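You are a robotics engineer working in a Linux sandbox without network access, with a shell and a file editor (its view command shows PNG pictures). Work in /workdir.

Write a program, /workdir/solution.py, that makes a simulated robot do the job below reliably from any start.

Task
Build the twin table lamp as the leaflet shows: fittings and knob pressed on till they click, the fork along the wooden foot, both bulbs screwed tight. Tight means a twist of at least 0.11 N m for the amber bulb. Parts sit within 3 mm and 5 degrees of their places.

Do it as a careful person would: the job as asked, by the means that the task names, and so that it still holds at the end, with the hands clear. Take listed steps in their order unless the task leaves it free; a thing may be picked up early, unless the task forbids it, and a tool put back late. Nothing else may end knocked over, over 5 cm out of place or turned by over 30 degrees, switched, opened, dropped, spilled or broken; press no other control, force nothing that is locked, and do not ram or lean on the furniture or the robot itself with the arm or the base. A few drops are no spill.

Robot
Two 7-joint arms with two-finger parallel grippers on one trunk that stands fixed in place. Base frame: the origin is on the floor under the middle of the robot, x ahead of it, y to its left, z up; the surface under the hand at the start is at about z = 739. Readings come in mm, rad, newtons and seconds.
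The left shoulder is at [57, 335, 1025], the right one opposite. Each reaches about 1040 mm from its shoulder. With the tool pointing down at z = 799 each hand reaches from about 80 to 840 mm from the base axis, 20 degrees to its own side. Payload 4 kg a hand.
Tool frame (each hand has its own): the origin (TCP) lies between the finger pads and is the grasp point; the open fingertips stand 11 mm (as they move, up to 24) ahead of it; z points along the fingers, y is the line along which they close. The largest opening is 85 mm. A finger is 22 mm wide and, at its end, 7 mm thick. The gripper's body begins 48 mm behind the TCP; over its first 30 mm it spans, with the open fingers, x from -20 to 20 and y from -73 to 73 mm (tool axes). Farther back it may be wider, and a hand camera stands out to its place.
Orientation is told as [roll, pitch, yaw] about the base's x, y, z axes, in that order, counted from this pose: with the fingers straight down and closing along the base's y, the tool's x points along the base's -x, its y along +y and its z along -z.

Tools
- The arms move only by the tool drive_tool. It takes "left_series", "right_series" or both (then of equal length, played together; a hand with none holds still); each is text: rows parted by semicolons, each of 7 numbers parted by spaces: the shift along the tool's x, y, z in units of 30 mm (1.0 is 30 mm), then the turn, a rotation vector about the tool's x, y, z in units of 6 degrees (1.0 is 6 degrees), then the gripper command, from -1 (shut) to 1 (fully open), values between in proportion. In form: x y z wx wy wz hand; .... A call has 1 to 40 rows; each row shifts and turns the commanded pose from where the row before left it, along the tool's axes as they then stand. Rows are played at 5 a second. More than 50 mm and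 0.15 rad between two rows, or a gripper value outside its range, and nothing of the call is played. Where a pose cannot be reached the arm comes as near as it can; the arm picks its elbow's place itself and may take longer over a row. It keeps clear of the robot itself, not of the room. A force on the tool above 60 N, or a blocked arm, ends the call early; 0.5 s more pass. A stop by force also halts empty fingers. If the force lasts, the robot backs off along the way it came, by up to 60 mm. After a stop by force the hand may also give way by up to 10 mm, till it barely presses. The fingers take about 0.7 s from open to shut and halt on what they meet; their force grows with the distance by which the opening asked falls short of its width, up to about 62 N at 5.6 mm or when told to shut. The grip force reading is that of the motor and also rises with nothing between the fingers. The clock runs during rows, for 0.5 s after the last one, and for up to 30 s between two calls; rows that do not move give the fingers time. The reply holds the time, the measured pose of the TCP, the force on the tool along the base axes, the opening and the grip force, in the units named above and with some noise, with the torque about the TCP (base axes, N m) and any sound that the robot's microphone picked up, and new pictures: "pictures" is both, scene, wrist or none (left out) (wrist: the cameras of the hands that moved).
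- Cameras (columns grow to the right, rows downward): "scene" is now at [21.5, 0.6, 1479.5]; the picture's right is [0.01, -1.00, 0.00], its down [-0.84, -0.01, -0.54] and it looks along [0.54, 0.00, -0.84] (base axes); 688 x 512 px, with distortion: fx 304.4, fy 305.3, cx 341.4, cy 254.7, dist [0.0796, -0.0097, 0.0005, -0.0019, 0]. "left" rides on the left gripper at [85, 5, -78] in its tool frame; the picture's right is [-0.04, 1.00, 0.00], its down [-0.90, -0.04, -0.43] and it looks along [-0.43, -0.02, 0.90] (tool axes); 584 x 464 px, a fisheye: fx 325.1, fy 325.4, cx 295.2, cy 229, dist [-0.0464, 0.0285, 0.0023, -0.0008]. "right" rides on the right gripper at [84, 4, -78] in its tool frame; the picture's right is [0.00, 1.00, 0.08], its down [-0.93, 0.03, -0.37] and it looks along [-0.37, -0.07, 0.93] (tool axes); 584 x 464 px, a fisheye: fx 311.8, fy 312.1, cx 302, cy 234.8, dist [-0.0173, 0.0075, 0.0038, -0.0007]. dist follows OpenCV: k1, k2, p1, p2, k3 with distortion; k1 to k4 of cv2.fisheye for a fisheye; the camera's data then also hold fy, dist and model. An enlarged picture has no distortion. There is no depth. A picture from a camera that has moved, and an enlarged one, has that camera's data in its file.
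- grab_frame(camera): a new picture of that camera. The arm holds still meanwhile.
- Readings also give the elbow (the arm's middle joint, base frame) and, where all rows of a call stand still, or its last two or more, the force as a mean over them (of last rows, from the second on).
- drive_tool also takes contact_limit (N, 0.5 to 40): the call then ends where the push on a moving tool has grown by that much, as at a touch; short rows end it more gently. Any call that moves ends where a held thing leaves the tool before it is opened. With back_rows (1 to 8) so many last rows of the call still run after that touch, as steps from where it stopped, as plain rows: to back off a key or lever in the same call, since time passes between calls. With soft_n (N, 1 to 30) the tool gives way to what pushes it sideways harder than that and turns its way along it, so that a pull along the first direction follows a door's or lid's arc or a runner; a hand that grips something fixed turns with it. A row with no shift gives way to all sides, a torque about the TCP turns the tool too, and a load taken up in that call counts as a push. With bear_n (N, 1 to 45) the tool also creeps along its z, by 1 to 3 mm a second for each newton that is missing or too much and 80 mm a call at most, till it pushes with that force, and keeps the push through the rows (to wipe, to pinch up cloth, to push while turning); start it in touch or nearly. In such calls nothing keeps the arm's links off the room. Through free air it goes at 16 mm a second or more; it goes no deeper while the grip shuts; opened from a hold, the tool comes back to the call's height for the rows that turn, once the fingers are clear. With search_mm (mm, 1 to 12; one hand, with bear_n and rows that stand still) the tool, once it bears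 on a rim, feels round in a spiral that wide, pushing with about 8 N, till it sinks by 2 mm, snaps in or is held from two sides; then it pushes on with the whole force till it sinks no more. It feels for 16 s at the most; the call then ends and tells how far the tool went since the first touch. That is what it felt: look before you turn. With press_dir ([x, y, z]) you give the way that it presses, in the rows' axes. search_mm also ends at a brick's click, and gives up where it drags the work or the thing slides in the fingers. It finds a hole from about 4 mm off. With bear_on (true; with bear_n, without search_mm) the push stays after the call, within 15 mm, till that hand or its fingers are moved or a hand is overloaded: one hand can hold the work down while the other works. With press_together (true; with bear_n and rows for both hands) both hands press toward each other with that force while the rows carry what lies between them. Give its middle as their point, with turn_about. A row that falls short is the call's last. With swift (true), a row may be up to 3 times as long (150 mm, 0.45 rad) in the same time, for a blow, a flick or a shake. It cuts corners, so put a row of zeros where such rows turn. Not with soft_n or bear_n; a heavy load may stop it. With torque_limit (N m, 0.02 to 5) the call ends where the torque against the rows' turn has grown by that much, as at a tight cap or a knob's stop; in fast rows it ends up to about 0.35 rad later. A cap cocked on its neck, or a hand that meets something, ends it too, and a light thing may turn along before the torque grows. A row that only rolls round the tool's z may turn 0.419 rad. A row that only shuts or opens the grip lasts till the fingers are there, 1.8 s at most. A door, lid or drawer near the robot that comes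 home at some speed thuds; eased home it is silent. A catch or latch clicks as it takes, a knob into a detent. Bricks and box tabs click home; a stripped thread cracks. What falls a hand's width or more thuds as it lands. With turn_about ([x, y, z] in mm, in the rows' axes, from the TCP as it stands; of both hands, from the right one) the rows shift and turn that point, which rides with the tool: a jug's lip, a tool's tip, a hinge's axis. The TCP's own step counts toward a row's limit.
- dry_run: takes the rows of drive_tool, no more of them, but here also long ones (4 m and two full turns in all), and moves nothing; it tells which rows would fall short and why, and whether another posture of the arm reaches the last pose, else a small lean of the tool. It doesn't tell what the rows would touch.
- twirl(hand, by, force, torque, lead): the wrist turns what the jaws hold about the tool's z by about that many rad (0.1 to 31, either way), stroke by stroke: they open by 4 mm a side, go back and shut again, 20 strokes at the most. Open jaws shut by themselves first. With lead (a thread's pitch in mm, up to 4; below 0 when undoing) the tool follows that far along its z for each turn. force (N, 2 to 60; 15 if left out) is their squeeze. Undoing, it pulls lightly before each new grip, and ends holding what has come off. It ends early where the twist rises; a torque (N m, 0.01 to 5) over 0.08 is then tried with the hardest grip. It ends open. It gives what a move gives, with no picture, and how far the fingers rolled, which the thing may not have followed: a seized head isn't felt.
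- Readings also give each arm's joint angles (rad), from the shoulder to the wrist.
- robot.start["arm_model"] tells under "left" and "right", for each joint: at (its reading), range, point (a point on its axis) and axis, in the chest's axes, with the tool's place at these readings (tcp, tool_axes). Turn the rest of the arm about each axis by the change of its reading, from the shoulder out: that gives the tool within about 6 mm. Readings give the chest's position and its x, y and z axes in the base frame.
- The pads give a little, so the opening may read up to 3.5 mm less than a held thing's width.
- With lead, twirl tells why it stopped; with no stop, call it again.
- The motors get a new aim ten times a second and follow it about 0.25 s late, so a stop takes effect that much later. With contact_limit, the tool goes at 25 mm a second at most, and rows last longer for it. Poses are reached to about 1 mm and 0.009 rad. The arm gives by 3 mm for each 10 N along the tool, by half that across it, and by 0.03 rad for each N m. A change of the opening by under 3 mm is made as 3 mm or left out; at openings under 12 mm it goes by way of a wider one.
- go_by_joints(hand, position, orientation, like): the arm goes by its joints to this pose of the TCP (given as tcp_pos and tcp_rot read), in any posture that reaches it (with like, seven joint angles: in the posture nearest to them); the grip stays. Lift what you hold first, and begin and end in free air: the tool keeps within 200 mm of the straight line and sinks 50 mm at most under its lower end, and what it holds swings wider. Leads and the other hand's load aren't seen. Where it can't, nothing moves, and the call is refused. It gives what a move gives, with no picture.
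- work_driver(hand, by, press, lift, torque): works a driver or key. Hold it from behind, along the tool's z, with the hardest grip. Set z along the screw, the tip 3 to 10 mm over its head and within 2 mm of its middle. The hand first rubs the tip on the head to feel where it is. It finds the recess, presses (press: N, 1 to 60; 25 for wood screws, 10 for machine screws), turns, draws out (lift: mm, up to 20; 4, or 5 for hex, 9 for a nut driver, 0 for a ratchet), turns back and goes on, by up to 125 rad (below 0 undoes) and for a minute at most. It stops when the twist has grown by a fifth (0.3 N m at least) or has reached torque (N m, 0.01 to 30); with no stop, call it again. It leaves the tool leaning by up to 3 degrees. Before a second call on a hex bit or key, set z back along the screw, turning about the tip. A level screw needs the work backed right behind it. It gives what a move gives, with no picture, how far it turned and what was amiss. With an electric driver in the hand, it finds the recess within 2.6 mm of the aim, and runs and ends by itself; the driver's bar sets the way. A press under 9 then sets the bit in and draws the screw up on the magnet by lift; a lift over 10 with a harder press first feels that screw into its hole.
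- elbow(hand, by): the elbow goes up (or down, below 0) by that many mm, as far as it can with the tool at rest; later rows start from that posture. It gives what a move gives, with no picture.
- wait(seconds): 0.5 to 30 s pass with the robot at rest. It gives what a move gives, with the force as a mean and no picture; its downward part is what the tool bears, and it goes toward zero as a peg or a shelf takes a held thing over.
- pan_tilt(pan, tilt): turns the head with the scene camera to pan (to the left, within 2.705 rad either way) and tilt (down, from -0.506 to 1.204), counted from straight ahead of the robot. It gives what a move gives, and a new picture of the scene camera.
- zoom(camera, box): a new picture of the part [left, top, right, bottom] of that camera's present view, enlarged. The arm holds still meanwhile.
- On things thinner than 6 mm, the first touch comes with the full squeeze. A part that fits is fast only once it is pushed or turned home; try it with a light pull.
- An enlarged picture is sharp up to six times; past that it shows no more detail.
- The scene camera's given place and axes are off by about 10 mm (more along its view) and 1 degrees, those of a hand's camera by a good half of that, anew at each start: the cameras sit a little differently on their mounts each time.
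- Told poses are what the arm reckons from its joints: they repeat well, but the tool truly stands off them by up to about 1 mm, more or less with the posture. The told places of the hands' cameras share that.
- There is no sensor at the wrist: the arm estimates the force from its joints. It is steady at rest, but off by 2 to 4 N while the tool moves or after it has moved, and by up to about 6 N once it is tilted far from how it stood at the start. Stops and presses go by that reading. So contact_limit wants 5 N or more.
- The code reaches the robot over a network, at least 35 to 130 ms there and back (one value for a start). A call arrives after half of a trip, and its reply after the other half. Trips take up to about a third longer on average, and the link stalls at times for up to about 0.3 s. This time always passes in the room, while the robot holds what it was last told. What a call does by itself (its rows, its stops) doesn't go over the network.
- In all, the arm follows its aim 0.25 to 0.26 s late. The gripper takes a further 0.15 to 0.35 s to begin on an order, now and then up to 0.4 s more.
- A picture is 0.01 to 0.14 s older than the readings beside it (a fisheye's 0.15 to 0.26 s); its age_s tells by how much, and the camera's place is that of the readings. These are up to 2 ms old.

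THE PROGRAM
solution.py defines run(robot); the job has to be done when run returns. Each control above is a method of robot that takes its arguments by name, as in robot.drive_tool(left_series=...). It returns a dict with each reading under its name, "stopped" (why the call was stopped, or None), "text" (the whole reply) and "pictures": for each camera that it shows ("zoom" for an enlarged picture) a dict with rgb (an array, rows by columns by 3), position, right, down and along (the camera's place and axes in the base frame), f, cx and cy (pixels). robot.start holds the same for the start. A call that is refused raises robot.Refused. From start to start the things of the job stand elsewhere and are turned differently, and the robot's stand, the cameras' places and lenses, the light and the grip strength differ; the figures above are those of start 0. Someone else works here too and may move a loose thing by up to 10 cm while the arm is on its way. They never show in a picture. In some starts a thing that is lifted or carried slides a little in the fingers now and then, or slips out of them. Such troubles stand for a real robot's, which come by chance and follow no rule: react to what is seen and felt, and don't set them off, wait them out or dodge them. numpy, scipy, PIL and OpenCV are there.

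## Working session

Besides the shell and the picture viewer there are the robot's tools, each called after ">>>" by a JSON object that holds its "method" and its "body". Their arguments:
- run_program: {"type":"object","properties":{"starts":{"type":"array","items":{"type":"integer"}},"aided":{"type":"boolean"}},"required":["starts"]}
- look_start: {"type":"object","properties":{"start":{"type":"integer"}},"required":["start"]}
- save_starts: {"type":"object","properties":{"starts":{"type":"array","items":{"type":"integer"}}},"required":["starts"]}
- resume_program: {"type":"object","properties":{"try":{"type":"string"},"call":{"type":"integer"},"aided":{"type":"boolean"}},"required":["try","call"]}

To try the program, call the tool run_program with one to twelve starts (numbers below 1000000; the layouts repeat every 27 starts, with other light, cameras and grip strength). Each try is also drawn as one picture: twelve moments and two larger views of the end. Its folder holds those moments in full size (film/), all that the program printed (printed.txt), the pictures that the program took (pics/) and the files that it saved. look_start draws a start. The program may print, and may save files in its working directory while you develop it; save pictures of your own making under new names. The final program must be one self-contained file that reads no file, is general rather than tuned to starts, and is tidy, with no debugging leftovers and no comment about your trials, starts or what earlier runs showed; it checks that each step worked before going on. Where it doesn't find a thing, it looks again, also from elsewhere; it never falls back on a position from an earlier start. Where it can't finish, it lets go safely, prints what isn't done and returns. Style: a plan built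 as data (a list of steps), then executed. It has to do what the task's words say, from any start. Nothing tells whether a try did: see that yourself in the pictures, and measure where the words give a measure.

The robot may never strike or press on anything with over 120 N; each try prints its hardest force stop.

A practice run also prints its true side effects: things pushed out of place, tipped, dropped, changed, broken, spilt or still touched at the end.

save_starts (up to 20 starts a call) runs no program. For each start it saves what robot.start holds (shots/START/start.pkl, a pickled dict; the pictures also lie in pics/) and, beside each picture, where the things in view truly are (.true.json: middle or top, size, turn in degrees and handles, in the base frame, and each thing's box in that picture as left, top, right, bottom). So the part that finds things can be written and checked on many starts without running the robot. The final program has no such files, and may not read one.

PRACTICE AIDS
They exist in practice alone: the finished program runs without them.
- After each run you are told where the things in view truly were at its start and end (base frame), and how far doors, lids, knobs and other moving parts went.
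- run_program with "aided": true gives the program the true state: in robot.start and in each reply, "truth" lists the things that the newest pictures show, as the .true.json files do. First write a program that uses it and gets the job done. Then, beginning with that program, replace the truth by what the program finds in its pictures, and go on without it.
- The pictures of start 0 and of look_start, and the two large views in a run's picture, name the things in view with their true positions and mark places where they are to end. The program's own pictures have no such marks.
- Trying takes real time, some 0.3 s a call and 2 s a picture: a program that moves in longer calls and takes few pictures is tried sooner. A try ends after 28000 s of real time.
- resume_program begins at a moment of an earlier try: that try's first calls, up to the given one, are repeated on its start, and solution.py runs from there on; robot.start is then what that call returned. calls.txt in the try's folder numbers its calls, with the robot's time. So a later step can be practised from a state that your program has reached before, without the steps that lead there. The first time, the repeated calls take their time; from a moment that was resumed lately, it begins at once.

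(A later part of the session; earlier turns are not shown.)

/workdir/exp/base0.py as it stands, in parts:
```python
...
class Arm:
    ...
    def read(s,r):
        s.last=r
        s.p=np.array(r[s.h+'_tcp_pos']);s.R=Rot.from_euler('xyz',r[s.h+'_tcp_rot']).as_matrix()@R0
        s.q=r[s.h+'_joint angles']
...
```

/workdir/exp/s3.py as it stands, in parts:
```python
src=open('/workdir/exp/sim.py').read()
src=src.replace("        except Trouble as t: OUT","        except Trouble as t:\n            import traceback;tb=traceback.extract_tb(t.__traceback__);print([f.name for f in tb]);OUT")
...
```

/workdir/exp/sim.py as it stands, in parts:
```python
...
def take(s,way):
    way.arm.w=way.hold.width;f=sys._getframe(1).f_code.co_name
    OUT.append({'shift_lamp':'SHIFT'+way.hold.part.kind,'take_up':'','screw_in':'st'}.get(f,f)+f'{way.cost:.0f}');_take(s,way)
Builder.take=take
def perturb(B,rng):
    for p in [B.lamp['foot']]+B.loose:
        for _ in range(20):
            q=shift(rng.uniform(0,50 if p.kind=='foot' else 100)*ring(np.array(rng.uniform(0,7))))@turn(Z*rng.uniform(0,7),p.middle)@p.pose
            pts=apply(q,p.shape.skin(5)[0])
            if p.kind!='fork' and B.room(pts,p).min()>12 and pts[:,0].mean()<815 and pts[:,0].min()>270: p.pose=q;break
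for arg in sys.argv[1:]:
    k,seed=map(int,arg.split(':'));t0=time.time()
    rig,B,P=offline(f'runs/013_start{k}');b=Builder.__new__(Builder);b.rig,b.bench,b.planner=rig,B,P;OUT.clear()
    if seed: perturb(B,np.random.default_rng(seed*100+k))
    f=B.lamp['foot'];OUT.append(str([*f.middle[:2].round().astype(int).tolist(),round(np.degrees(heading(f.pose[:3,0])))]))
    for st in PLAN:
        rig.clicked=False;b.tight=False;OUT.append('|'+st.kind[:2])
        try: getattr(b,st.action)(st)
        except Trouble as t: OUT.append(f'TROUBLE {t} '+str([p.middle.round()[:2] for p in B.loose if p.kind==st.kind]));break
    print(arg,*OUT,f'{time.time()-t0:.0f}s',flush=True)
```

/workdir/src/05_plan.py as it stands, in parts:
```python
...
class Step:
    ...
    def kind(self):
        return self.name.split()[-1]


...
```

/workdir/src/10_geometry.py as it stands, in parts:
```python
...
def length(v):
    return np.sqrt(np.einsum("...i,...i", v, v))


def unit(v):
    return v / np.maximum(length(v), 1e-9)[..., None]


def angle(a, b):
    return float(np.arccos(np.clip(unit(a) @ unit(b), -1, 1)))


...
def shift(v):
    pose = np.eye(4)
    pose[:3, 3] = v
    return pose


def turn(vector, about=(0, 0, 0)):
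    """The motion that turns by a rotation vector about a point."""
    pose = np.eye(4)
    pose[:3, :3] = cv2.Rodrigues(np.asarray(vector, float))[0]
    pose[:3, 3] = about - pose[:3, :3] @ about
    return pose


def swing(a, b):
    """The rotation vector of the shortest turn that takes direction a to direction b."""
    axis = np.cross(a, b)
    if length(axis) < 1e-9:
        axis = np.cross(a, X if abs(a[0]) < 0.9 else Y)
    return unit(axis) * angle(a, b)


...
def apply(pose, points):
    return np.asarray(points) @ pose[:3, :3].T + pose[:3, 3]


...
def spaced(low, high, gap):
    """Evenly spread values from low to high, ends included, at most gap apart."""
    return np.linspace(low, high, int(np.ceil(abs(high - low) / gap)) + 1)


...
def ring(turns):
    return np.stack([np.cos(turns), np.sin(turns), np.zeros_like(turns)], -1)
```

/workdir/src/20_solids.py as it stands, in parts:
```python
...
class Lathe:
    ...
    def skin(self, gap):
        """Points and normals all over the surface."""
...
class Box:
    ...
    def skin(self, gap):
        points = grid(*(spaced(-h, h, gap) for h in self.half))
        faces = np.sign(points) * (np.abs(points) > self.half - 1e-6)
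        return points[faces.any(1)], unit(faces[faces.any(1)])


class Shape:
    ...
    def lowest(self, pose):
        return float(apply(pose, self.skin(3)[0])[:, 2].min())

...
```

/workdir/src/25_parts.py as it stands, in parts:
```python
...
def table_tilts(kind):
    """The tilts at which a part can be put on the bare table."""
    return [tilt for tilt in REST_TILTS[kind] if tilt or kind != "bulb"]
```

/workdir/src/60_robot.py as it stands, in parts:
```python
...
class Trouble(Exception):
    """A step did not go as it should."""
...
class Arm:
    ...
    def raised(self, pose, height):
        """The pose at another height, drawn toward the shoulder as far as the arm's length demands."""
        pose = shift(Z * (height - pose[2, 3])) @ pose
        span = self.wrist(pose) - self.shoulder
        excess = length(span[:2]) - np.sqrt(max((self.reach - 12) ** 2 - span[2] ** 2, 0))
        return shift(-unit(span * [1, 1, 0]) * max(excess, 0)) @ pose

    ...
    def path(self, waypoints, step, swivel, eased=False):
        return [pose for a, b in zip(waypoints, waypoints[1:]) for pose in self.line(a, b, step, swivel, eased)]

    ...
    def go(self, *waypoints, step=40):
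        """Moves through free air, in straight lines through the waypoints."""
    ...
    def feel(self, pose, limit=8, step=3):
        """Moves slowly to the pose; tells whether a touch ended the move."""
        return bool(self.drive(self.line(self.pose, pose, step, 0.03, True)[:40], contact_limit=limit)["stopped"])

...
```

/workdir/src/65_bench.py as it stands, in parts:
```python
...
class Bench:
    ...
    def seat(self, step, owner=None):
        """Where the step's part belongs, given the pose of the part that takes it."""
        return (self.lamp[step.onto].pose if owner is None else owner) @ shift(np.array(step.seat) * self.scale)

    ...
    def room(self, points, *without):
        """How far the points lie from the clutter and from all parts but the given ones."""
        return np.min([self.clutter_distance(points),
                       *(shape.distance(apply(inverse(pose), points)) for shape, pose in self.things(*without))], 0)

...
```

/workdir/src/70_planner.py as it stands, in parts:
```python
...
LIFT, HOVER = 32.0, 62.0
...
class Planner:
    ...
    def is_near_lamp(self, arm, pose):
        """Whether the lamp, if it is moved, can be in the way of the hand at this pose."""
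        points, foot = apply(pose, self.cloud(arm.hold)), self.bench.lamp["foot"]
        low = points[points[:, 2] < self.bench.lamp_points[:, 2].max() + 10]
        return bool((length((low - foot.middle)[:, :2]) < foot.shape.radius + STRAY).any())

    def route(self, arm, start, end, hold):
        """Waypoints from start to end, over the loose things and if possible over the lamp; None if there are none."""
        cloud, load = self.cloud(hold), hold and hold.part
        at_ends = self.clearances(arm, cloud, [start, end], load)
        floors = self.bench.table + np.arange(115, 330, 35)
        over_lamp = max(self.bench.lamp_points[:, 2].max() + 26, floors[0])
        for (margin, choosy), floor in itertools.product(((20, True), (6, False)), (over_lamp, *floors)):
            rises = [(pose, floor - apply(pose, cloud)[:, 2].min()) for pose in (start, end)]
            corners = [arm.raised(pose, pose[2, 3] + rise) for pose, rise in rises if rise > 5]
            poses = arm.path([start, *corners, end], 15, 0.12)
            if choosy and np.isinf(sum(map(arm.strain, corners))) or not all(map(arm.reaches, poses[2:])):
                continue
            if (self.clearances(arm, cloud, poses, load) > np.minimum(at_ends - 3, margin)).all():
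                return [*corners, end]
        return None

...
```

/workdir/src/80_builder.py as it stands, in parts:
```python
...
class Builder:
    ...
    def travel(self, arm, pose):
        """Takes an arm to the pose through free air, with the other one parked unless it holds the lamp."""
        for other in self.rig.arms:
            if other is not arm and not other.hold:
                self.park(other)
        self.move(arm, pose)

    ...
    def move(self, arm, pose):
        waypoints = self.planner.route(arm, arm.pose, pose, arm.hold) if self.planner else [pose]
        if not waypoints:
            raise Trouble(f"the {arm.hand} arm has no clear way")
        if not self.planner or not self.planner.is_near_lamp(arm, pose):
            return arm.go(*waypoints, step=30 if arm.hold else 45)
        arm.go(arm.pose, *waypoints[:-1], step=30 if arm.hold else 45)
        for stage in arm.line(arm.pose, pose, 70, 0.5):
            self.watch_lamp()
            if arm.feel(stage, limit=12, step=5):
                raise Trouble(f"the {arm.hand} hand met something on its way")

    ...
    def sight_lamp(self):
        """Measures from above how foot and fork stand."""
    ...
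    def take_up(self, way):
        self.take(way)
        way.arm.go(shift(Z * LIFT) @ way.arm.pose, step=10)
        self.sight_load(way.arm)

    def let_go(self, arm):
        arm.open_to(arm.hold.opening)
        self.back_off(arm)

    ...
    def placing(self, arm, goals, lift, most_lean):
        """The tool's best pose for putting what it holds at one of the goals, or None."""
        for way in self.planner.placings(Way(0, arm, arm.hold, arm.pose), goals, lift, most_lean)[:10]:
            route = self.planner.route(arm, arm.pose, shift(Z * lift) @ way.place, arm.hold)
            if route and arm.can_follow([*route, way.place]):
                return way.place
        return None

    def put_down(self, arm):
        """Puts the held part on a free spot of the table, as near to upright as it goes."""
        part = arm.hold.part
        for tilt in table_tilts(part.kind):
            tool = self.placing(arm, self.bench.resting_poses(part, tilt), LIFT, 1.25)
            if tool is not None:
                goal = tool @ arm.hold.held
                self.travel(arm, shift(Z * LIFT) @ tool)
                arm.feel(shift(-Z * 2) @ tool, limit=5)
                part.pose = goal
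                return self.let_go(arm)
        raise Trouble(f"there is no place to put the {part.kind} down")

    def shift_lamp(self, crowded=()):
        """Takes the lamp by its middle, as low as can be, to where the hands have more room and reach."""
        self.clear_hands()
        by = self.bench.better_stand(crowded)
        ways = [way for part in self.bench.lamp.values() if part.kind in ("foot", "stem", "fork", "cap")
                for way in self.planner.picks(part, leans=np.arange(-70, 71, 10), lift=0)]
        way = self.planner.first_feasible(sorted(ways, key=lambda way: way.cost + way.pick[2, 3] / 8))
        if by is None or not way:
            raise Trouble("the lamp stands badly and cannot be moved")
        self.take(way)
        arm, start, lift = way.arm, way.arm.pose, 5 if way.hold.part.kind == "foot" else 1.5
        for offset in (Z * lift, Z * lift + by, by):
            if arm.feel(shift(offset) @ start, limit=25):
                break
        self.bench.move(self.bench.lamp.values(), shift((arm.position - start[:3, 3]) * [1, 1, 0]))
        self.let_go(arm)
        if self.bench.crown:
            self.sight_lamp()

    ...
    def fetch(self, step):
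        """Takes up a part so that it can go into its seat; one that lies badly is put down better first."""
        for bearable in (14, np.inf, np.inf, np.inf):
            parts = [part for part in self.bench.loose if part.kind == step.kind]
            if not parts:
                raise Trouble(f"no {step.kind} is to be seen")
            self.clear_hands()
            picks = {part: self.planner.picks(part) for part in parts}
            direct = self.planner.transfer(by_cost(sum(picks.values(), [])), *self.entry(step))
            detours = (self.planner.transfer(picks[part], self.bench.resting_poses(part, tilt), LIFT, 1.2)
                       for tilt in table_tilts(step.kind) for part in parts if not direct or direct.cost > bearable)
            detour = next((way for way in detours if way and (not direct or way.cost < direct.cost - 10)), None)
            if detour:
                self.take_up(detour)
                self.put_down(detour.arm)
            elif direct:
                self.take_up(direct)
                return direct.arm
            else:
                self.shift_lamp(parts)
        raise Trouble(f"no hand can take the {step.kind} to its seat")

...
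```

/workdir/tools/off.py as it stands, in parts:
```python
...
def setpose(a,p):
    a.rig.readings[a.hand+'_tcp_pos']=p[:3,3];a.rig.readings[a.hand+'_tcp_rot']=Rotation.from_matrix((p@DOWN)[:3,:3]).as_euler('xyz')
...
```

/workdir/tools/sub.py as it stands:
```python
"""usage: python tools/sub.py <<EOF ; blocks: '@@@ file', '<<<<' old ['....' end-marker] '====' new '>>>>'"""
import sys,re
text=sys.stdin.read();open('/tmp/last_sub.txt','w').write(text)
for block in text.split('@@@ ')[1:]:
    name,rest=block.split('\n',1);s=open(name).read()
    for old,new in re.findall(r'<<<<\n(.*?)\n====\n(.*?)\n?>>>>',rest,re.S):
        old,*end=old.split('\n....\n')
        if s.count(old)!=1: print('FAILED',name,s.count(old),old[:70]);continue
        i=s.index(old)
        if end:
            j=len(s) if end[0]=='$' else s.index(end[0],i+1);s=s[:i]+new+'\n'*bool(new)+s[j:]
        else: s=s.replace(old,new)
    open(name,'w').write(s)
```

View /tmp/m.png

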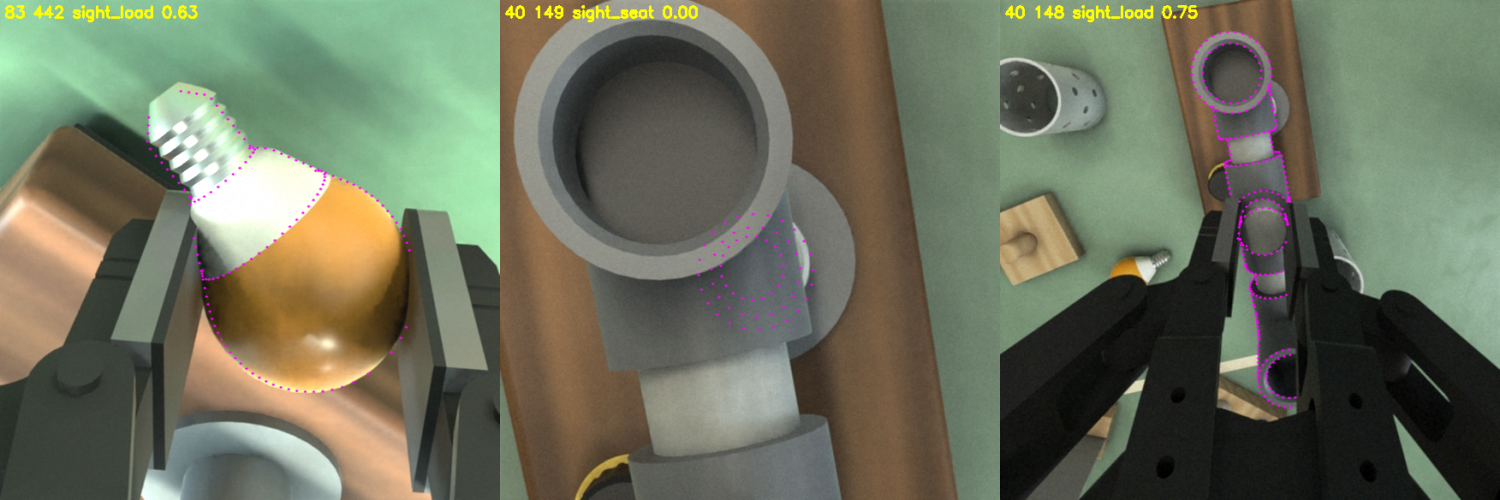

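```bash
cd /workdir && python tools/sub.py <<'EOF'
@@@ src/60_robot.py
<<<<
    def line(self, start, end, step, swivel, eased=False):
====
    def climb(self, pose, rise):
        """Waypoints that lead up from the pose, as steeply as the arm's length allows."""
        stages = [self.raised(pose, pose[2, 3] + height) for height in spaced(0, rise, 50)[1:] if rise > 5]
        return [stage for stage, above in zip(stages, stages[1:]) if length((above - pose)[:2, 3]) > 1] + stages[-1:]

    def line(self, start, end, step, swivel, eased=False):
>>>>
@@@ src/70_planner.py
<<<<
    def route(self, arm, start, end, hold):
....
        cloud, load = self.cloud(hold), hold and hold.part
====
    def route(self, arm, start, end, hold, least_margin=6):
        """Waypoints from start to end, over the loose things and if possible over the lamp; None if there are none."""
>>>>
<<<<
        for (margin, choosy), floor in itertools.product(((20, True), (6, False)), (over_lamp, *floors)):
....
            poses = arm.path([start, *corners, end], 15, 0.12)
====
        for margin, floor in itertools.product(sorted({20, 6, least_margin})[::-1], (over_lamp, *floors)):
            up, down = (arm.climb(pose, floor - apply(pose, cloud)[:, 2].min()) for pose in (start, end))
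            corners = up + down[::-1]
>>>>
<<<<
            if choosy and np.isinf(
====
            if margin > 6 and np.isinf(
>>>>
<<<<
        for share, rise in itertools.product((0.25, 0.5, 0.75, 1), (0, 20, 50, 90)):
            pose = shift(share * (mouth - (above @ arm.mount)[:3, 3]) * [1, 1, 0]) @ above
====
        for share, aside, rise in itertools.product((0.25, 0.5, 0.75, 1), (-45, 0, 45), (0, 20, 50, 90)):
            pose = shift(share * (mouth - (above @ arm.mount)[:3, 3]) * [1, 1, 0]) @ above @ shift(Y * aside)
>>>>
<<<<
-2 * hidden - angle(ray, -Z) - abs(rise - 20) / 200))
====
-2 * hidden - angle(ray, -Z) - abs(rise - 20) / 200 - abs(aside) / 300))
>>>>
@@@ src/80_builder.py
<<<<
        waypoints = self.planner.route(arm, arm.pose, pose, arm.hold) if self.planner else [pose]
....
    def watch_lamp(self):
====
        """Goes to the pose; where the way ends near the lamp it goes in slow stages, with an eye on that."""
        waypoints = self.planner.route(arm, arm.pose, pose, arm.hold, 1.5) if self.planner else [pose]
        if not waypoints:
            raise Trouble(f"the {arm.hand} arm has no clear way")
        wary = []
        while self.planner and waypoints and self.planner.is_near_lamp(arm, waypoints[-1]):
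            wary.insert(0, waypoints.pop())
        arm.go(arm.pose, *waypoints, step=30 if arm.hold else 45)
        for stage in arm.path([arm.pose, *wary], 70, 0.5):
            self.watch_lamp()
            if arm.feel(stage, limit=12, step=5):
                raise Trouble(f"the {arm.hand} hand met something on its way")

>>>>
<<<<
            route = self.planner.route(arm, arm.pose, shift(Z * lift) @ way.place, arm.hold)
====
            route = self.planner.route(arm, arm.pose, shift(Z * lift) @ way.place, arm.hold, 1.5)
>>>>
<<<<
        """Puts the held part on a free spot of the table, as near to upright as it goes."""
....
    def shift_lamp(
====
        """Puts the held part on a free spot of the table, as near to upright as it goes, or else straight down."""
        tools = (self.placing(arm, self.bench.resting_poses(arm.hold.part, tilt), LIFT, 1.25)
                 for tilt in table_tilts(arm.hold.part.kind))
        tool = next((tool for tool in tools if tool is not None), None)
        if tool is not None:
            self.planner.missed.append(tool)
            self.travel(arm, shift(Z * LIFT) @ tool)
            self.planner.missed.pop()
        part = arm.hold.part
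        height = part.shape.lowest(arm.pose @ arm.hold.held) - self.bench.table
        for stage in arm.line(arm.pose, shift(-Z * (height + 2)) @ arm.pose, 70, 1):
            if arm.feel(stage, limit=5):
                break
        part.pose = self.bench.at_rest(part, arm.pose @ arm.hold.held)
        if tool is None:
            self.planner.missed.append(arm.pose)
        self.let_go(arm)

>>>>
<<<<
        """Takes the lamp by its middle, as low as can be, to where the hands have more room and reach."""
====
        """Takes the lamp by its middle to where the hands have more room and reach; tells whether it could."""
>>>>
<<<<
            raise Trouble("the lamp stands badly and cannot be moved")
====
            return False
>>>>
<<<<
        if self.bench.crown:
            self.sight_lamp()
====
        if self.bench.crown:
            self.sight_lamp()
        return True
>>>>
<<<<
        for bearable in (14, np.inf, np.inf, np.inf):
====
        for bearable in (14, 25, np.inf, np.inf, np.inf):
>>>>
<<<<
            if detour:
                self.take_up(detour)
....
        raise Trouble(f"no hand can take the {step.kind} to its seat")
====
            way = detour or direct
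            cramped = not way or way.cost > bearable and self.bench.lamp_gap(way.hold.part.middle) < 45
            if cramped and self.shift_lamp(parts):
                continue
            if not way:
                break
            self.take_up(way)
            if way is direct:
                return way.arm
            self.put_down(way.arm)
>>>>
<<<<
            self.shift_lamp()
        raise Trouble(f"the two hands
====
            if not self.shift_lamp():
                break
        raise Trouble(f"the two hands
>>>>
@@@ src/65_bench.py
<<<<
    @property
    def crown(self):
====
    def lamp_gap(self, point):
        """How far a point lies from the lamp, as seen from above."""
        return length((self.lamp_points - point)[:, :2]).min()

    @property
    def crown(self):
>>>>
<<<<
                gaps = [length((points + slide - part.middle)[:, :2]).min() for part in crowded]
====
                gaps = [self.lamp_gap(part.middle - slide) for part in crowded]
>>>>
<<<<
    def resting_poses(self, part, tilt):
====
    def at_rest(self, part, pose):
        """The pose on the table into which the part settles from the given one."""
        tilt = angle(pose[:3, 2], Z)
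        rest = min(np.radians(table_tilts(part.kind)), key=lambda rest: abs(rest - tilt))
        pose = turn(unit(swing(Z, pose[:3, 2])) * (rest - tilt), apply(pose, part.shape.middle)) @ pose
        return shift(Z * (self.table - part.shape.lowest(pose))) @ pose

    def resting_poses(self, part, tilt):
>>>>
<<<<
        return [shift(Z * (self.table - part.shape.lowest(pose))) @ pose for pose in poses]
====
        return [self.at_rest(part, pose) for pose in poses]
>>>>
@@@ src/70_planner.py
<<<<
# tool poses at which taking hold went wrong
====
# tool poses at which taking or putting down went wrong
>>>>
EOF
cat >> exp/sim.py <<'EOF'
EOF
python - <<'EOF'
s=open('/workdir/exp/sim.py').read()
s=s.replace("for arg in sys.argv[1:]:","""def tumble(B,rng):
    for p in B.loose:
        for _ in range(40):
            tilt=rng.choice(table_tilts(p.kind)[p.kind!='bulb':]);q=shift(p.middle+rng.uniform(0,120)*ring(np.array(rng.uniform(0,7))))@turn(Z*rng.uniform(0,7))@turn(X*np.radians(tilt))@shift(-p.shape.middle)
            q=B.at_rest(p,q);pts=apply(q,p.shape.skin(5)[0])
            if B.room(pts,p).min()>5 and pts[:,0].mean()<800 and pts[:,0].min()>270: p.pose=q;break
for arg in sys.argv[1:]:""").replace("    if seed: perturb(B,np.random.default_rng(seed*100+k))","    if seed: (perturb if seed>0 else tumble)(B,np.random.default_rng(abs(seed)*100+k))").replace("OUT.append('|'+st.kind[:2])","OUT.append('|'+st.kind[:2]+''.join(f'@{p.tilt:.0f}' for p in B.loose if seed<0 and p.kind==st.kind))")
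s=s.replace("if p.kind==st.kind]));break","""if p.kind==st.kind]))
        else: continue
        p=[p for p in B.loose if p.kind==st.kind]
        for a in rig.arms: a.hold=None;setpose(a,a.parking)
        if st.name not in B.lamp: B.loose.remove(p[0]);p[0].pose=B.seat(st);B.lamp[st.name]=p[0]""").replace("'screw_in':'st'","'turn_bulb':'st'")
open('/workdir/exp/sim.py','w').write(s)
EOF
export OMP_NUM_THREADS=1; (python exp/sim.py 2:0 0:-1 1:-1 > /tmp/s1.txt 2>&1) & (python exp/sim.py 3:-1 5:-1 > /tmp/s2.txt 2>&1); wait; cat /tmp/s1.txt /tmp/s2.txt
```

```text
2:0 [598, 6, -87] |kn 1 |st 0 |fo 8 |ca 1 |ho 0 |ho 0 |bu 11 5 st7 |bu 2 4 st5 |sh 2 |sh 2 |fo 51s
0:-1 [355, 72, 49] |kn@180 19 0 0 0 0 TROUBLE no hand can take the knob to its seat [array([ 350., -150.])] |st@90 6 0 |fo@180 1 0 0 0 0 TROUBLE no hand can take the fork to its seat [array([ 335., -180.])] |ca@90 12 1 |ho@114@180 17 0 |ho@180 7 5 2 |bu@71@71 6 st4 |bu@71 7 st5 |sh@90@90 8 0 |sh@90 6 0 |fo 68s
1:-1 [523, -19, 10] |kn@180 5 0 0 0 0 TROUBLE no hand can take the knob to its seat [array([380., 120.])] |st@90 7 0 |fo@90 10 0 |ca@90 2 6 |ho@180@180 7 5 4 2 |ho@180 6 5 4 2 |bu@71@71 5 st4 |bu@71 3 4 st7 |sh@90@90 16 1 |sh@90 1 6 |fo 69s
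3:-1 [586, 85, -80] |kn@90 SHIFTfoot0 SHIFTfoot0 SHIFTfoot0 SHIFTfoot0 SHIFTfoot0 TROUBLE no hand can take the knob to its seat [array([739., 186.])] |st@90 6 0 |fo@90 6 11 1 |ca@90 0 7 1 |ho@36@180 2 |ho@180 6 7 17 0 |bu@71@71 5 st5 |bu@71 SHIFTfoot3 SHIFTfoot4 5 6 st4 |sh@90@90 16 0 |sh@90 1 6 1 |fo 77s
5:-1 [531, 33, 84] |kn@90 15 1 |st@90 12 0 |fo@180 6 0 0 0 0 TROUBLE no hand can take the fork to its seat [array([ 380., -165.])] |ca@90 2 0 0 0 0 TROUBLE no hand can take the cap to its seat [array([ 380., -120.])] |ho@180@114 6 8 0 |ho@114 5 8 0 |bu@71@71 5 st4 |bu@71 7 st4 |sh@90@90 8 0 |sh@90 2 0 0 0 0 TROUBLE no hand can take the shade to its seat [array([ 365., -150.])] |fo 88s
```

```bash
cd /workdir && wc -l src/*.py && cat tools/build.sh && ls
```

```text
    19 src/00_head.py
    30 src/05_plan.py
    81 src/10_geometry.py
   202 src/20_solids.py
    58 src/25_parts.py
   130 src/30_view.py
   125 src/40_fit.py
   102 src/45_search.py
    67 src/47_calibrate.py
    50 src/50_hand.py
   231 src/60_robot.py
   219 src/65_bench.py
   216 src/70_planner.py
   547 src/80_builder.py
  2077 total
cd /workdir; cat src/*.py > solution.py; for f in "$@"; do cat exp/$f.py >> solution.py; done; python3 -c "import ast;ast.parse(open('/workdir/solution.py').read())"
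exp
log.txt
pics
runs
shots
solution.py
src
start0
tools
```

```bash
cd /workdir && cat src/00_head.py src/05_plan.py src/65_bench.py
```

```text
"""Builds the twin table lamp: knob, stem, fork, cap, two holders, two bulbs, two shades.

Lengths are in mm, angles in rad, forces in N. Poses are 4 x 4 matrices in the base frame.
"""
import contextlib
import copy
import itertools
import re
from dataclasses import dataclass
from functools import cached_property, lru_cache

import cv2
import numpy as np
from numpy.linalg import inv as inverse
from scipy import ndimage
from scipy.optimize import least_squares
from scipy.spatial import ConvexHull
from scipy.spatial.transform import Rotation

# ---------------------------------------------------------------- the plan

@dataclass(frozen=True)
class Step:
    action: str         # the method of Builder that does the step
    name: str           # the part's name in the lamp; its last word is the part's kind
    onto: str = ""      # the part that takes it
    seat: tuple = ()    # where its bottom ends, in that part's frame
    depth: float = 0.0  # how far it goes down from the mouth of its seat

    @property
    def kind(self):
        return self.name.split()[-1]


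PLAN = [
    Step("press_on", "knob", "foot", (58, -28, 35.3), 11.7),
    Step("press_on", "stem", "foot", (0, 12, 37), 20),
    Step("press_on", "fork", "stem", (0, 0, 60), 20),
    Step("press_on", "cap", "fork", (0, 0, 50), 11),
    Step("press_on", "first holder", "fork", (62, 0, 54.3), 13.7),
    Step("press_on", "second holder", "fork", (-62, 0, 54.3), 13.7),
    Step("screw_in", "first bulb", "first holder", (0, 0, 32), 16),
    Step("screw_in", "second bulb", "second holder", (0, 0, 32), 16),
    Step("set_on", "first shade", "first holder", (0, 0, 17), 73),
    Step("set_on", "second shade", "second holder", (0, 0, 17), 73),
    Step("straighten", "fork"),
]


# ---------------------------------------------------------------- what is known of the table

HANDY = np.array([440, 0])  # where both arms reach best
STRAY = 112.0               # how far someone else may have moved a thing


@dataclass(eq=False)
class Part:
    kind: str
    shape: Shape
    pose: np.ndarray

    @property
    def middle(self):
        return apply(self.pose, self.shape.middle)

    @property
    def tilt(self):
        return np.degrees(angle(self.pose[:3, 2], Z))

    @property
    def has_heading(self):
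        """Whether a turn about the vertical changes its looks."""
        return self.kind in ("foot", "fork") or 5 < self.tilt < 175

    def locate(self, guess, views, screens, rise):
        """Its pose by new pictures, near the guessed one and at most about rise higher or lower, and the merit."""
        guesses = swivelled(self.shape, guess, Z, (0, -0.1, 0.1) if self.has_heading else (0,))
        rays = [unit(self.middle - view.eye) for view in views]
        if len(rays) == 1 and rays[0][2] > -0.2:  # seen from the side, its height shows but its distance does not
            axes = turn(Z * heading(rays[0]))
            return locate(self.shape, guesses, views, freedom(0.3, 4, 4, 0, 0, 0, axes=axes), screens, plane=axes[:3, 1:3].T)
        return locate(self.shape, guesses, views, freedom(4, 4, rise, 0, 0, 0.2 * self.has_heading), screens)


class Bench:
    """The lamp as far as it is built, the loose parts, and a map of everything else."""

    def __init__(self, foot, scale):
        self.table, self.scale = foot[2, 3], scale
        self.shapes = {kind: shape.scaled(scale) for kind, shape in SHAPES.items()}
        self.lamp = {"foot": Part("foot", self.shapes["foot"], foot)}
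        self.loose = []
        self.clutter = self.corner = None

    def things(self, *without):
        return [(part.shape, part.pose) for part in [*self.lamp.values(), *self.loose] if part not in without]

    def seat(self, step, owner=None):
        """Where the step's part belongs, given the pose of the part that takes it."""
        return (self.lamp[step.onto].pose if owner is None else owner) @ shift(np.array(step.seat) * self.scale)

    def in_seat(self, step, seat, views):
        """The pose of a part that stands in the seat, home or not, and the merit of that."""
        yaws = spaced(-0.35, 0.35, 0.07) if step.kind == "fork" else [0]
        guesses = [shift(Z * rise) @ seat @ turn(Z * yaw) for rise in spaced(0, min(step.depth, 20), 4) for yaw in yaws]
        moves = freedom(1, 1, 3, 0.05, 0.05, 0.1 * (step.kind == "fork"))
        pose, merit = locate(self.shapes[step.kind], guesses, views, moves, self.things(self.lamp.get(step.name)), 3)
        if step.kind != "shade":  # only a shade has the room to stand askew
            pose = shift([*seat[:2, 3], pose[2, 3]]) @ turn(Z * heading(pose[:3, 0]))
        return pose, merit

    def twist(self, pose):
        """By how much a fork in this pose is turned out of the foot's line."""
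        return wrap(heading(pose[:3, 0]) - heading(self.lamp["foot"].pose[:3, 0]), np.pi)

    @property
    def lamp_points(self):
        return np.vstack([apply(part.pose, part.shape.skin(7)[0]) for part in self.lamp.values()])

    def lamp_gap(self, point):
        """How far a point lies from the lamp, as seen from above."""
        return length((self.lamp_points - point)[:, :2]).min()

    @property
    def crown(self):
        """The fork and all that it carries."""
        return [part for name, part in self.lamp.items() if name not in ("foot", "knob", "stem")]

    def follow(self, parts, pivots, views, screens=()):
        """Finds how a group of parts has turned about one of the pivots; returns the merit."""
        anchor = parts[0].pose
        group = joined((part.shape, inverse(anchor) @ part.pose) for part in parts)
        guesses = [turn(Z * by, pivot.middle) @ anchor for pivot in pivots for by in spaced(-0.6, 0.6, 0.06)]
        pose, merit = locate(group, guesses, views, freedom(3, 3, 0, 0, 0, 0.1), screens, span=9)
        if merit > CREDIBLE:
            self.move(parts, pose @ inverse(anchor))
        return merit

    def follow_lamp(self, views):
        """Finds how fork and foot have turned about the stem or a holder; tells whether both were found."""
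        crown, stem = self.crown, self.lamp["stem"]
        base = [part for part in self.lamp.values() if part not in crown]
        merit = self.follow(crown, [stem, *(part for part in crown if part.kind == "holder")], views)
        self.move(base, shift((self.lamp["fork"].pose - stem.pose)[:3, 3] * [1, 1, 0]))
        return min(merit, self.follow(base, [stem], views, self.things(*base))) > CREDIBLE

    def fit_foot(self, guess, views):
        foot = self.lamp["foot"]
        screens = [(shape, guess @ inverse(foot.pose) @ at) for shape, at in self.things(foot, *self.loose)]
        return foot.locate(guess, views, screens, 0)

    def spot_foot(self, view):
        """The foot's pose by one picture from afar, where it was or up to a hand's width away, and the merit."""
        foot = self.lamp["foot"]
        fits = [self.fit_foot(foot.pose, [view])]
        if fits[0][1] < 0.68:
            shifts = grid(*[spaced(-STRAY, STRAY, 4)] * 2, [0])
            poses = swivelled(foot.shape, foot.pose, Z, spaced(-0.24, 0.24, 0.08))
            fits.append(self.fit_foot(best_of(best_shift(foot.shape, pose, [view], shifts, 3) for pose in poses)[0], [view]))
        pose, merit = best_of(fits)
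        return pose, merit * (in_sight(apply(pose, foot.shape.skin(15)[0]), view, ()).mean() > 0.4)

    def find_lamp(self, volume):
        """Looks for the lamp where it was, and else all over the table."""
        foot = self.lamp["foot"]

        def fit(guess):
            return self.fit_foot(guess, volume.views_of(apply(guess, 48 * Z)))

        pose, merit = fit(foot.pose)
        found = volume.find("foot", foot.shape, [])[0] if merit < 0.5 else None
        if found is not None:
            guesses = swivelled(foot.shape, shift(Z * (self.table - found[2, 3])) @ found, Z, (0, np.pi))
            pose, merit = best_of([(pose, merit), *map(fit, guesses)])
        if merit < CREDIBLE:
            raise Trouble("the foot is not to be seen")
        self.move(self.lamp.values(), pose @ inverse(foot.pose))
        if self.crown:
            self.follow(self.crown, [self.lamp["stem"]], volume.views_of(self.lamp["fork"].middle))

    @staticmethod
    def move(parts, motion):
        for part in parts:
            part.pose = motion @ part.pose

    def update(self, volume, step):
        """Takes stock anew; the step is the one that is under way."""
        self.find_lamp(volume)
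        if step.onto:
            seat = self.seat(step)
            pose, merit = self.in_seat(step, seat, volume.views_of(apply(seat, self.shapes[step.kind].middle)))
            self.lamp.pop(step.name, None)
            if merit > CREDIBLE:
                self.lamp[step.name] = Part(step.kind, self.shapes[step.kind], pose)
        self.find_loose(volume)
        self.map_clutter(volume)

    def find_loose(self, volume):
        self.loose = []
        wanted = [step.kind for step in PLAN if step.onto and step.name not in self.lamp]
        for kind in sorted(wanted, key=list(REST_TILTS).index):
            shape = self.shapes[kind]
            pose, merit = volume.find(kind, shape, self.things())
            if merit > CREDIBLE:
                above = shape.lowest(pose) - self.table
                self.loose.append(Part(kind, shape, shift(-Z * above * (above < 5)) @ pose))

    def map_clutter(self, volume):
        """Maps how far each place is from whatever is no part of the lamp."""
        heights, self.corner = volume.heights(), volume.corner
        for part in [*self.lamp.values(), *self.loose]:
            cells = np.round((apply(part.pose, part.shape.skin(3)[0]) - self.corner)[:, 1::-1] / Volume.CELL)
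            outside = cv2.fillConvexPoly(np.ones(heights.shape, np.uint8), cv2.convexHull(cells.astype(np.int32)), 0)
            ground = max(part.shape.lowest(part.pose) - self.table - 2, 0)
            margin = 45 if ground > 5 and part in self.loose and part.kind != "fork" else 8
            under = ndimage.distance_transform_edt(outside) * Volume.CELL < margin
            heights[under] = np.minimum(heights[under], ground)
        levels = np.arange(64, dtype=np.float32)[:, None, None]
        free = np.uint8((levels + 0.5) * Volume.CELL > np.minimum(heights, 285))
        flat = np.minimum([cv2.distanceTransform(layer, cv2.DIST_L2, 0) for layer in free], 1000) ** 2
        squares = np.dstack([(flat + (levels - level) ** 2).min(0) for level in levels])
        self.clutter = (np.sqrt(squares) - 0.5) * Volume.CELL

    def clutter_distance(self, points):
        return ndimage.map_coordinates(self.clutter, ((points - self.corner) / Volume.CELL).T, order=1, mode="nearest")

    def room(self, points, *without):
        """How far the points lie from the clutter and from all parts but the given ones."""
        return np.min([self.clutter_distance(points),
                       *(shape.distance(apply(inverse(pose), points)) for shape, pose in self.things(*without))], 0)

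    def better_stand(self, crowded):
        """A short, free slide that takes the lamp away from the crowded parts and toward the robot, or None."""
        points, options = self.lamp_points, [(None, -np.inf)]
        for slide in 45 * ring(ROUND):
            now, *later = (self.room(points + share * slide, *self.lamp.values()).min() for share in (0, 0.3, 0.6, 1))
            if min(later) > min(now - 1, 10):
                gaps = [self.lamp_gap(part.middle - slide) for part in crowded]
                far = length((self.lamp["foot"].middle + slide)[:2] - HANDY)
                options.append((slide, min(gaps, default=0) - far / 3))
        return best_of(options)[0]

    def free_spots(self, part):
        """Roomy places on the table within easy reach of both arms, best first."""
        spots = grid(spaced(320, 620, 15), spaced(-300, 300, 15), [self.table + 10])
        room = self.room(spots, part)
        worth = np.minimum(room - part.shape.radius, 80) - length(spots[:, :2] - HANDY) / 8
        worth[room < part.shape.radius + 10] = -np.inf
        for _ in range(3):
            if np.isfinite(worth.max()):
                best = spots[worth.argmax()]
                worth[length(spots - best) < 120] = -np.inf
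                yield best

    def at_rest(self, part, pose):
        """The pose on the table into which the part settles from the given one."""
        tilt = angle(pose[:3, 2], Z)
        rest = min(np.radians(table_tilts(part.kind)), key=lambda rest: abs(rest - tilt))
        pose = turn(unit(swing(Z, pose[:3, 2])) * (rest - tilt), apply(pose, part.shape.middle)) @ pose
        return shift(Z * (self.table - part.shape.lowest(pose))) @ pose

    def resting_poses(self, part, tilt):
        """Poses in which the part could be put down at that tilt."""
        poses = [shift(spot) @ turn(Z * yaw) @ turn(X * np.radians(way)) @ shift(-part.shape.middle)
                 for spot in self.free_spots(part) for yaw in ROUND[::2] for way in {tilt, -tilt}]
        return [self.at_rest(part, pose) for pose in poses]
```

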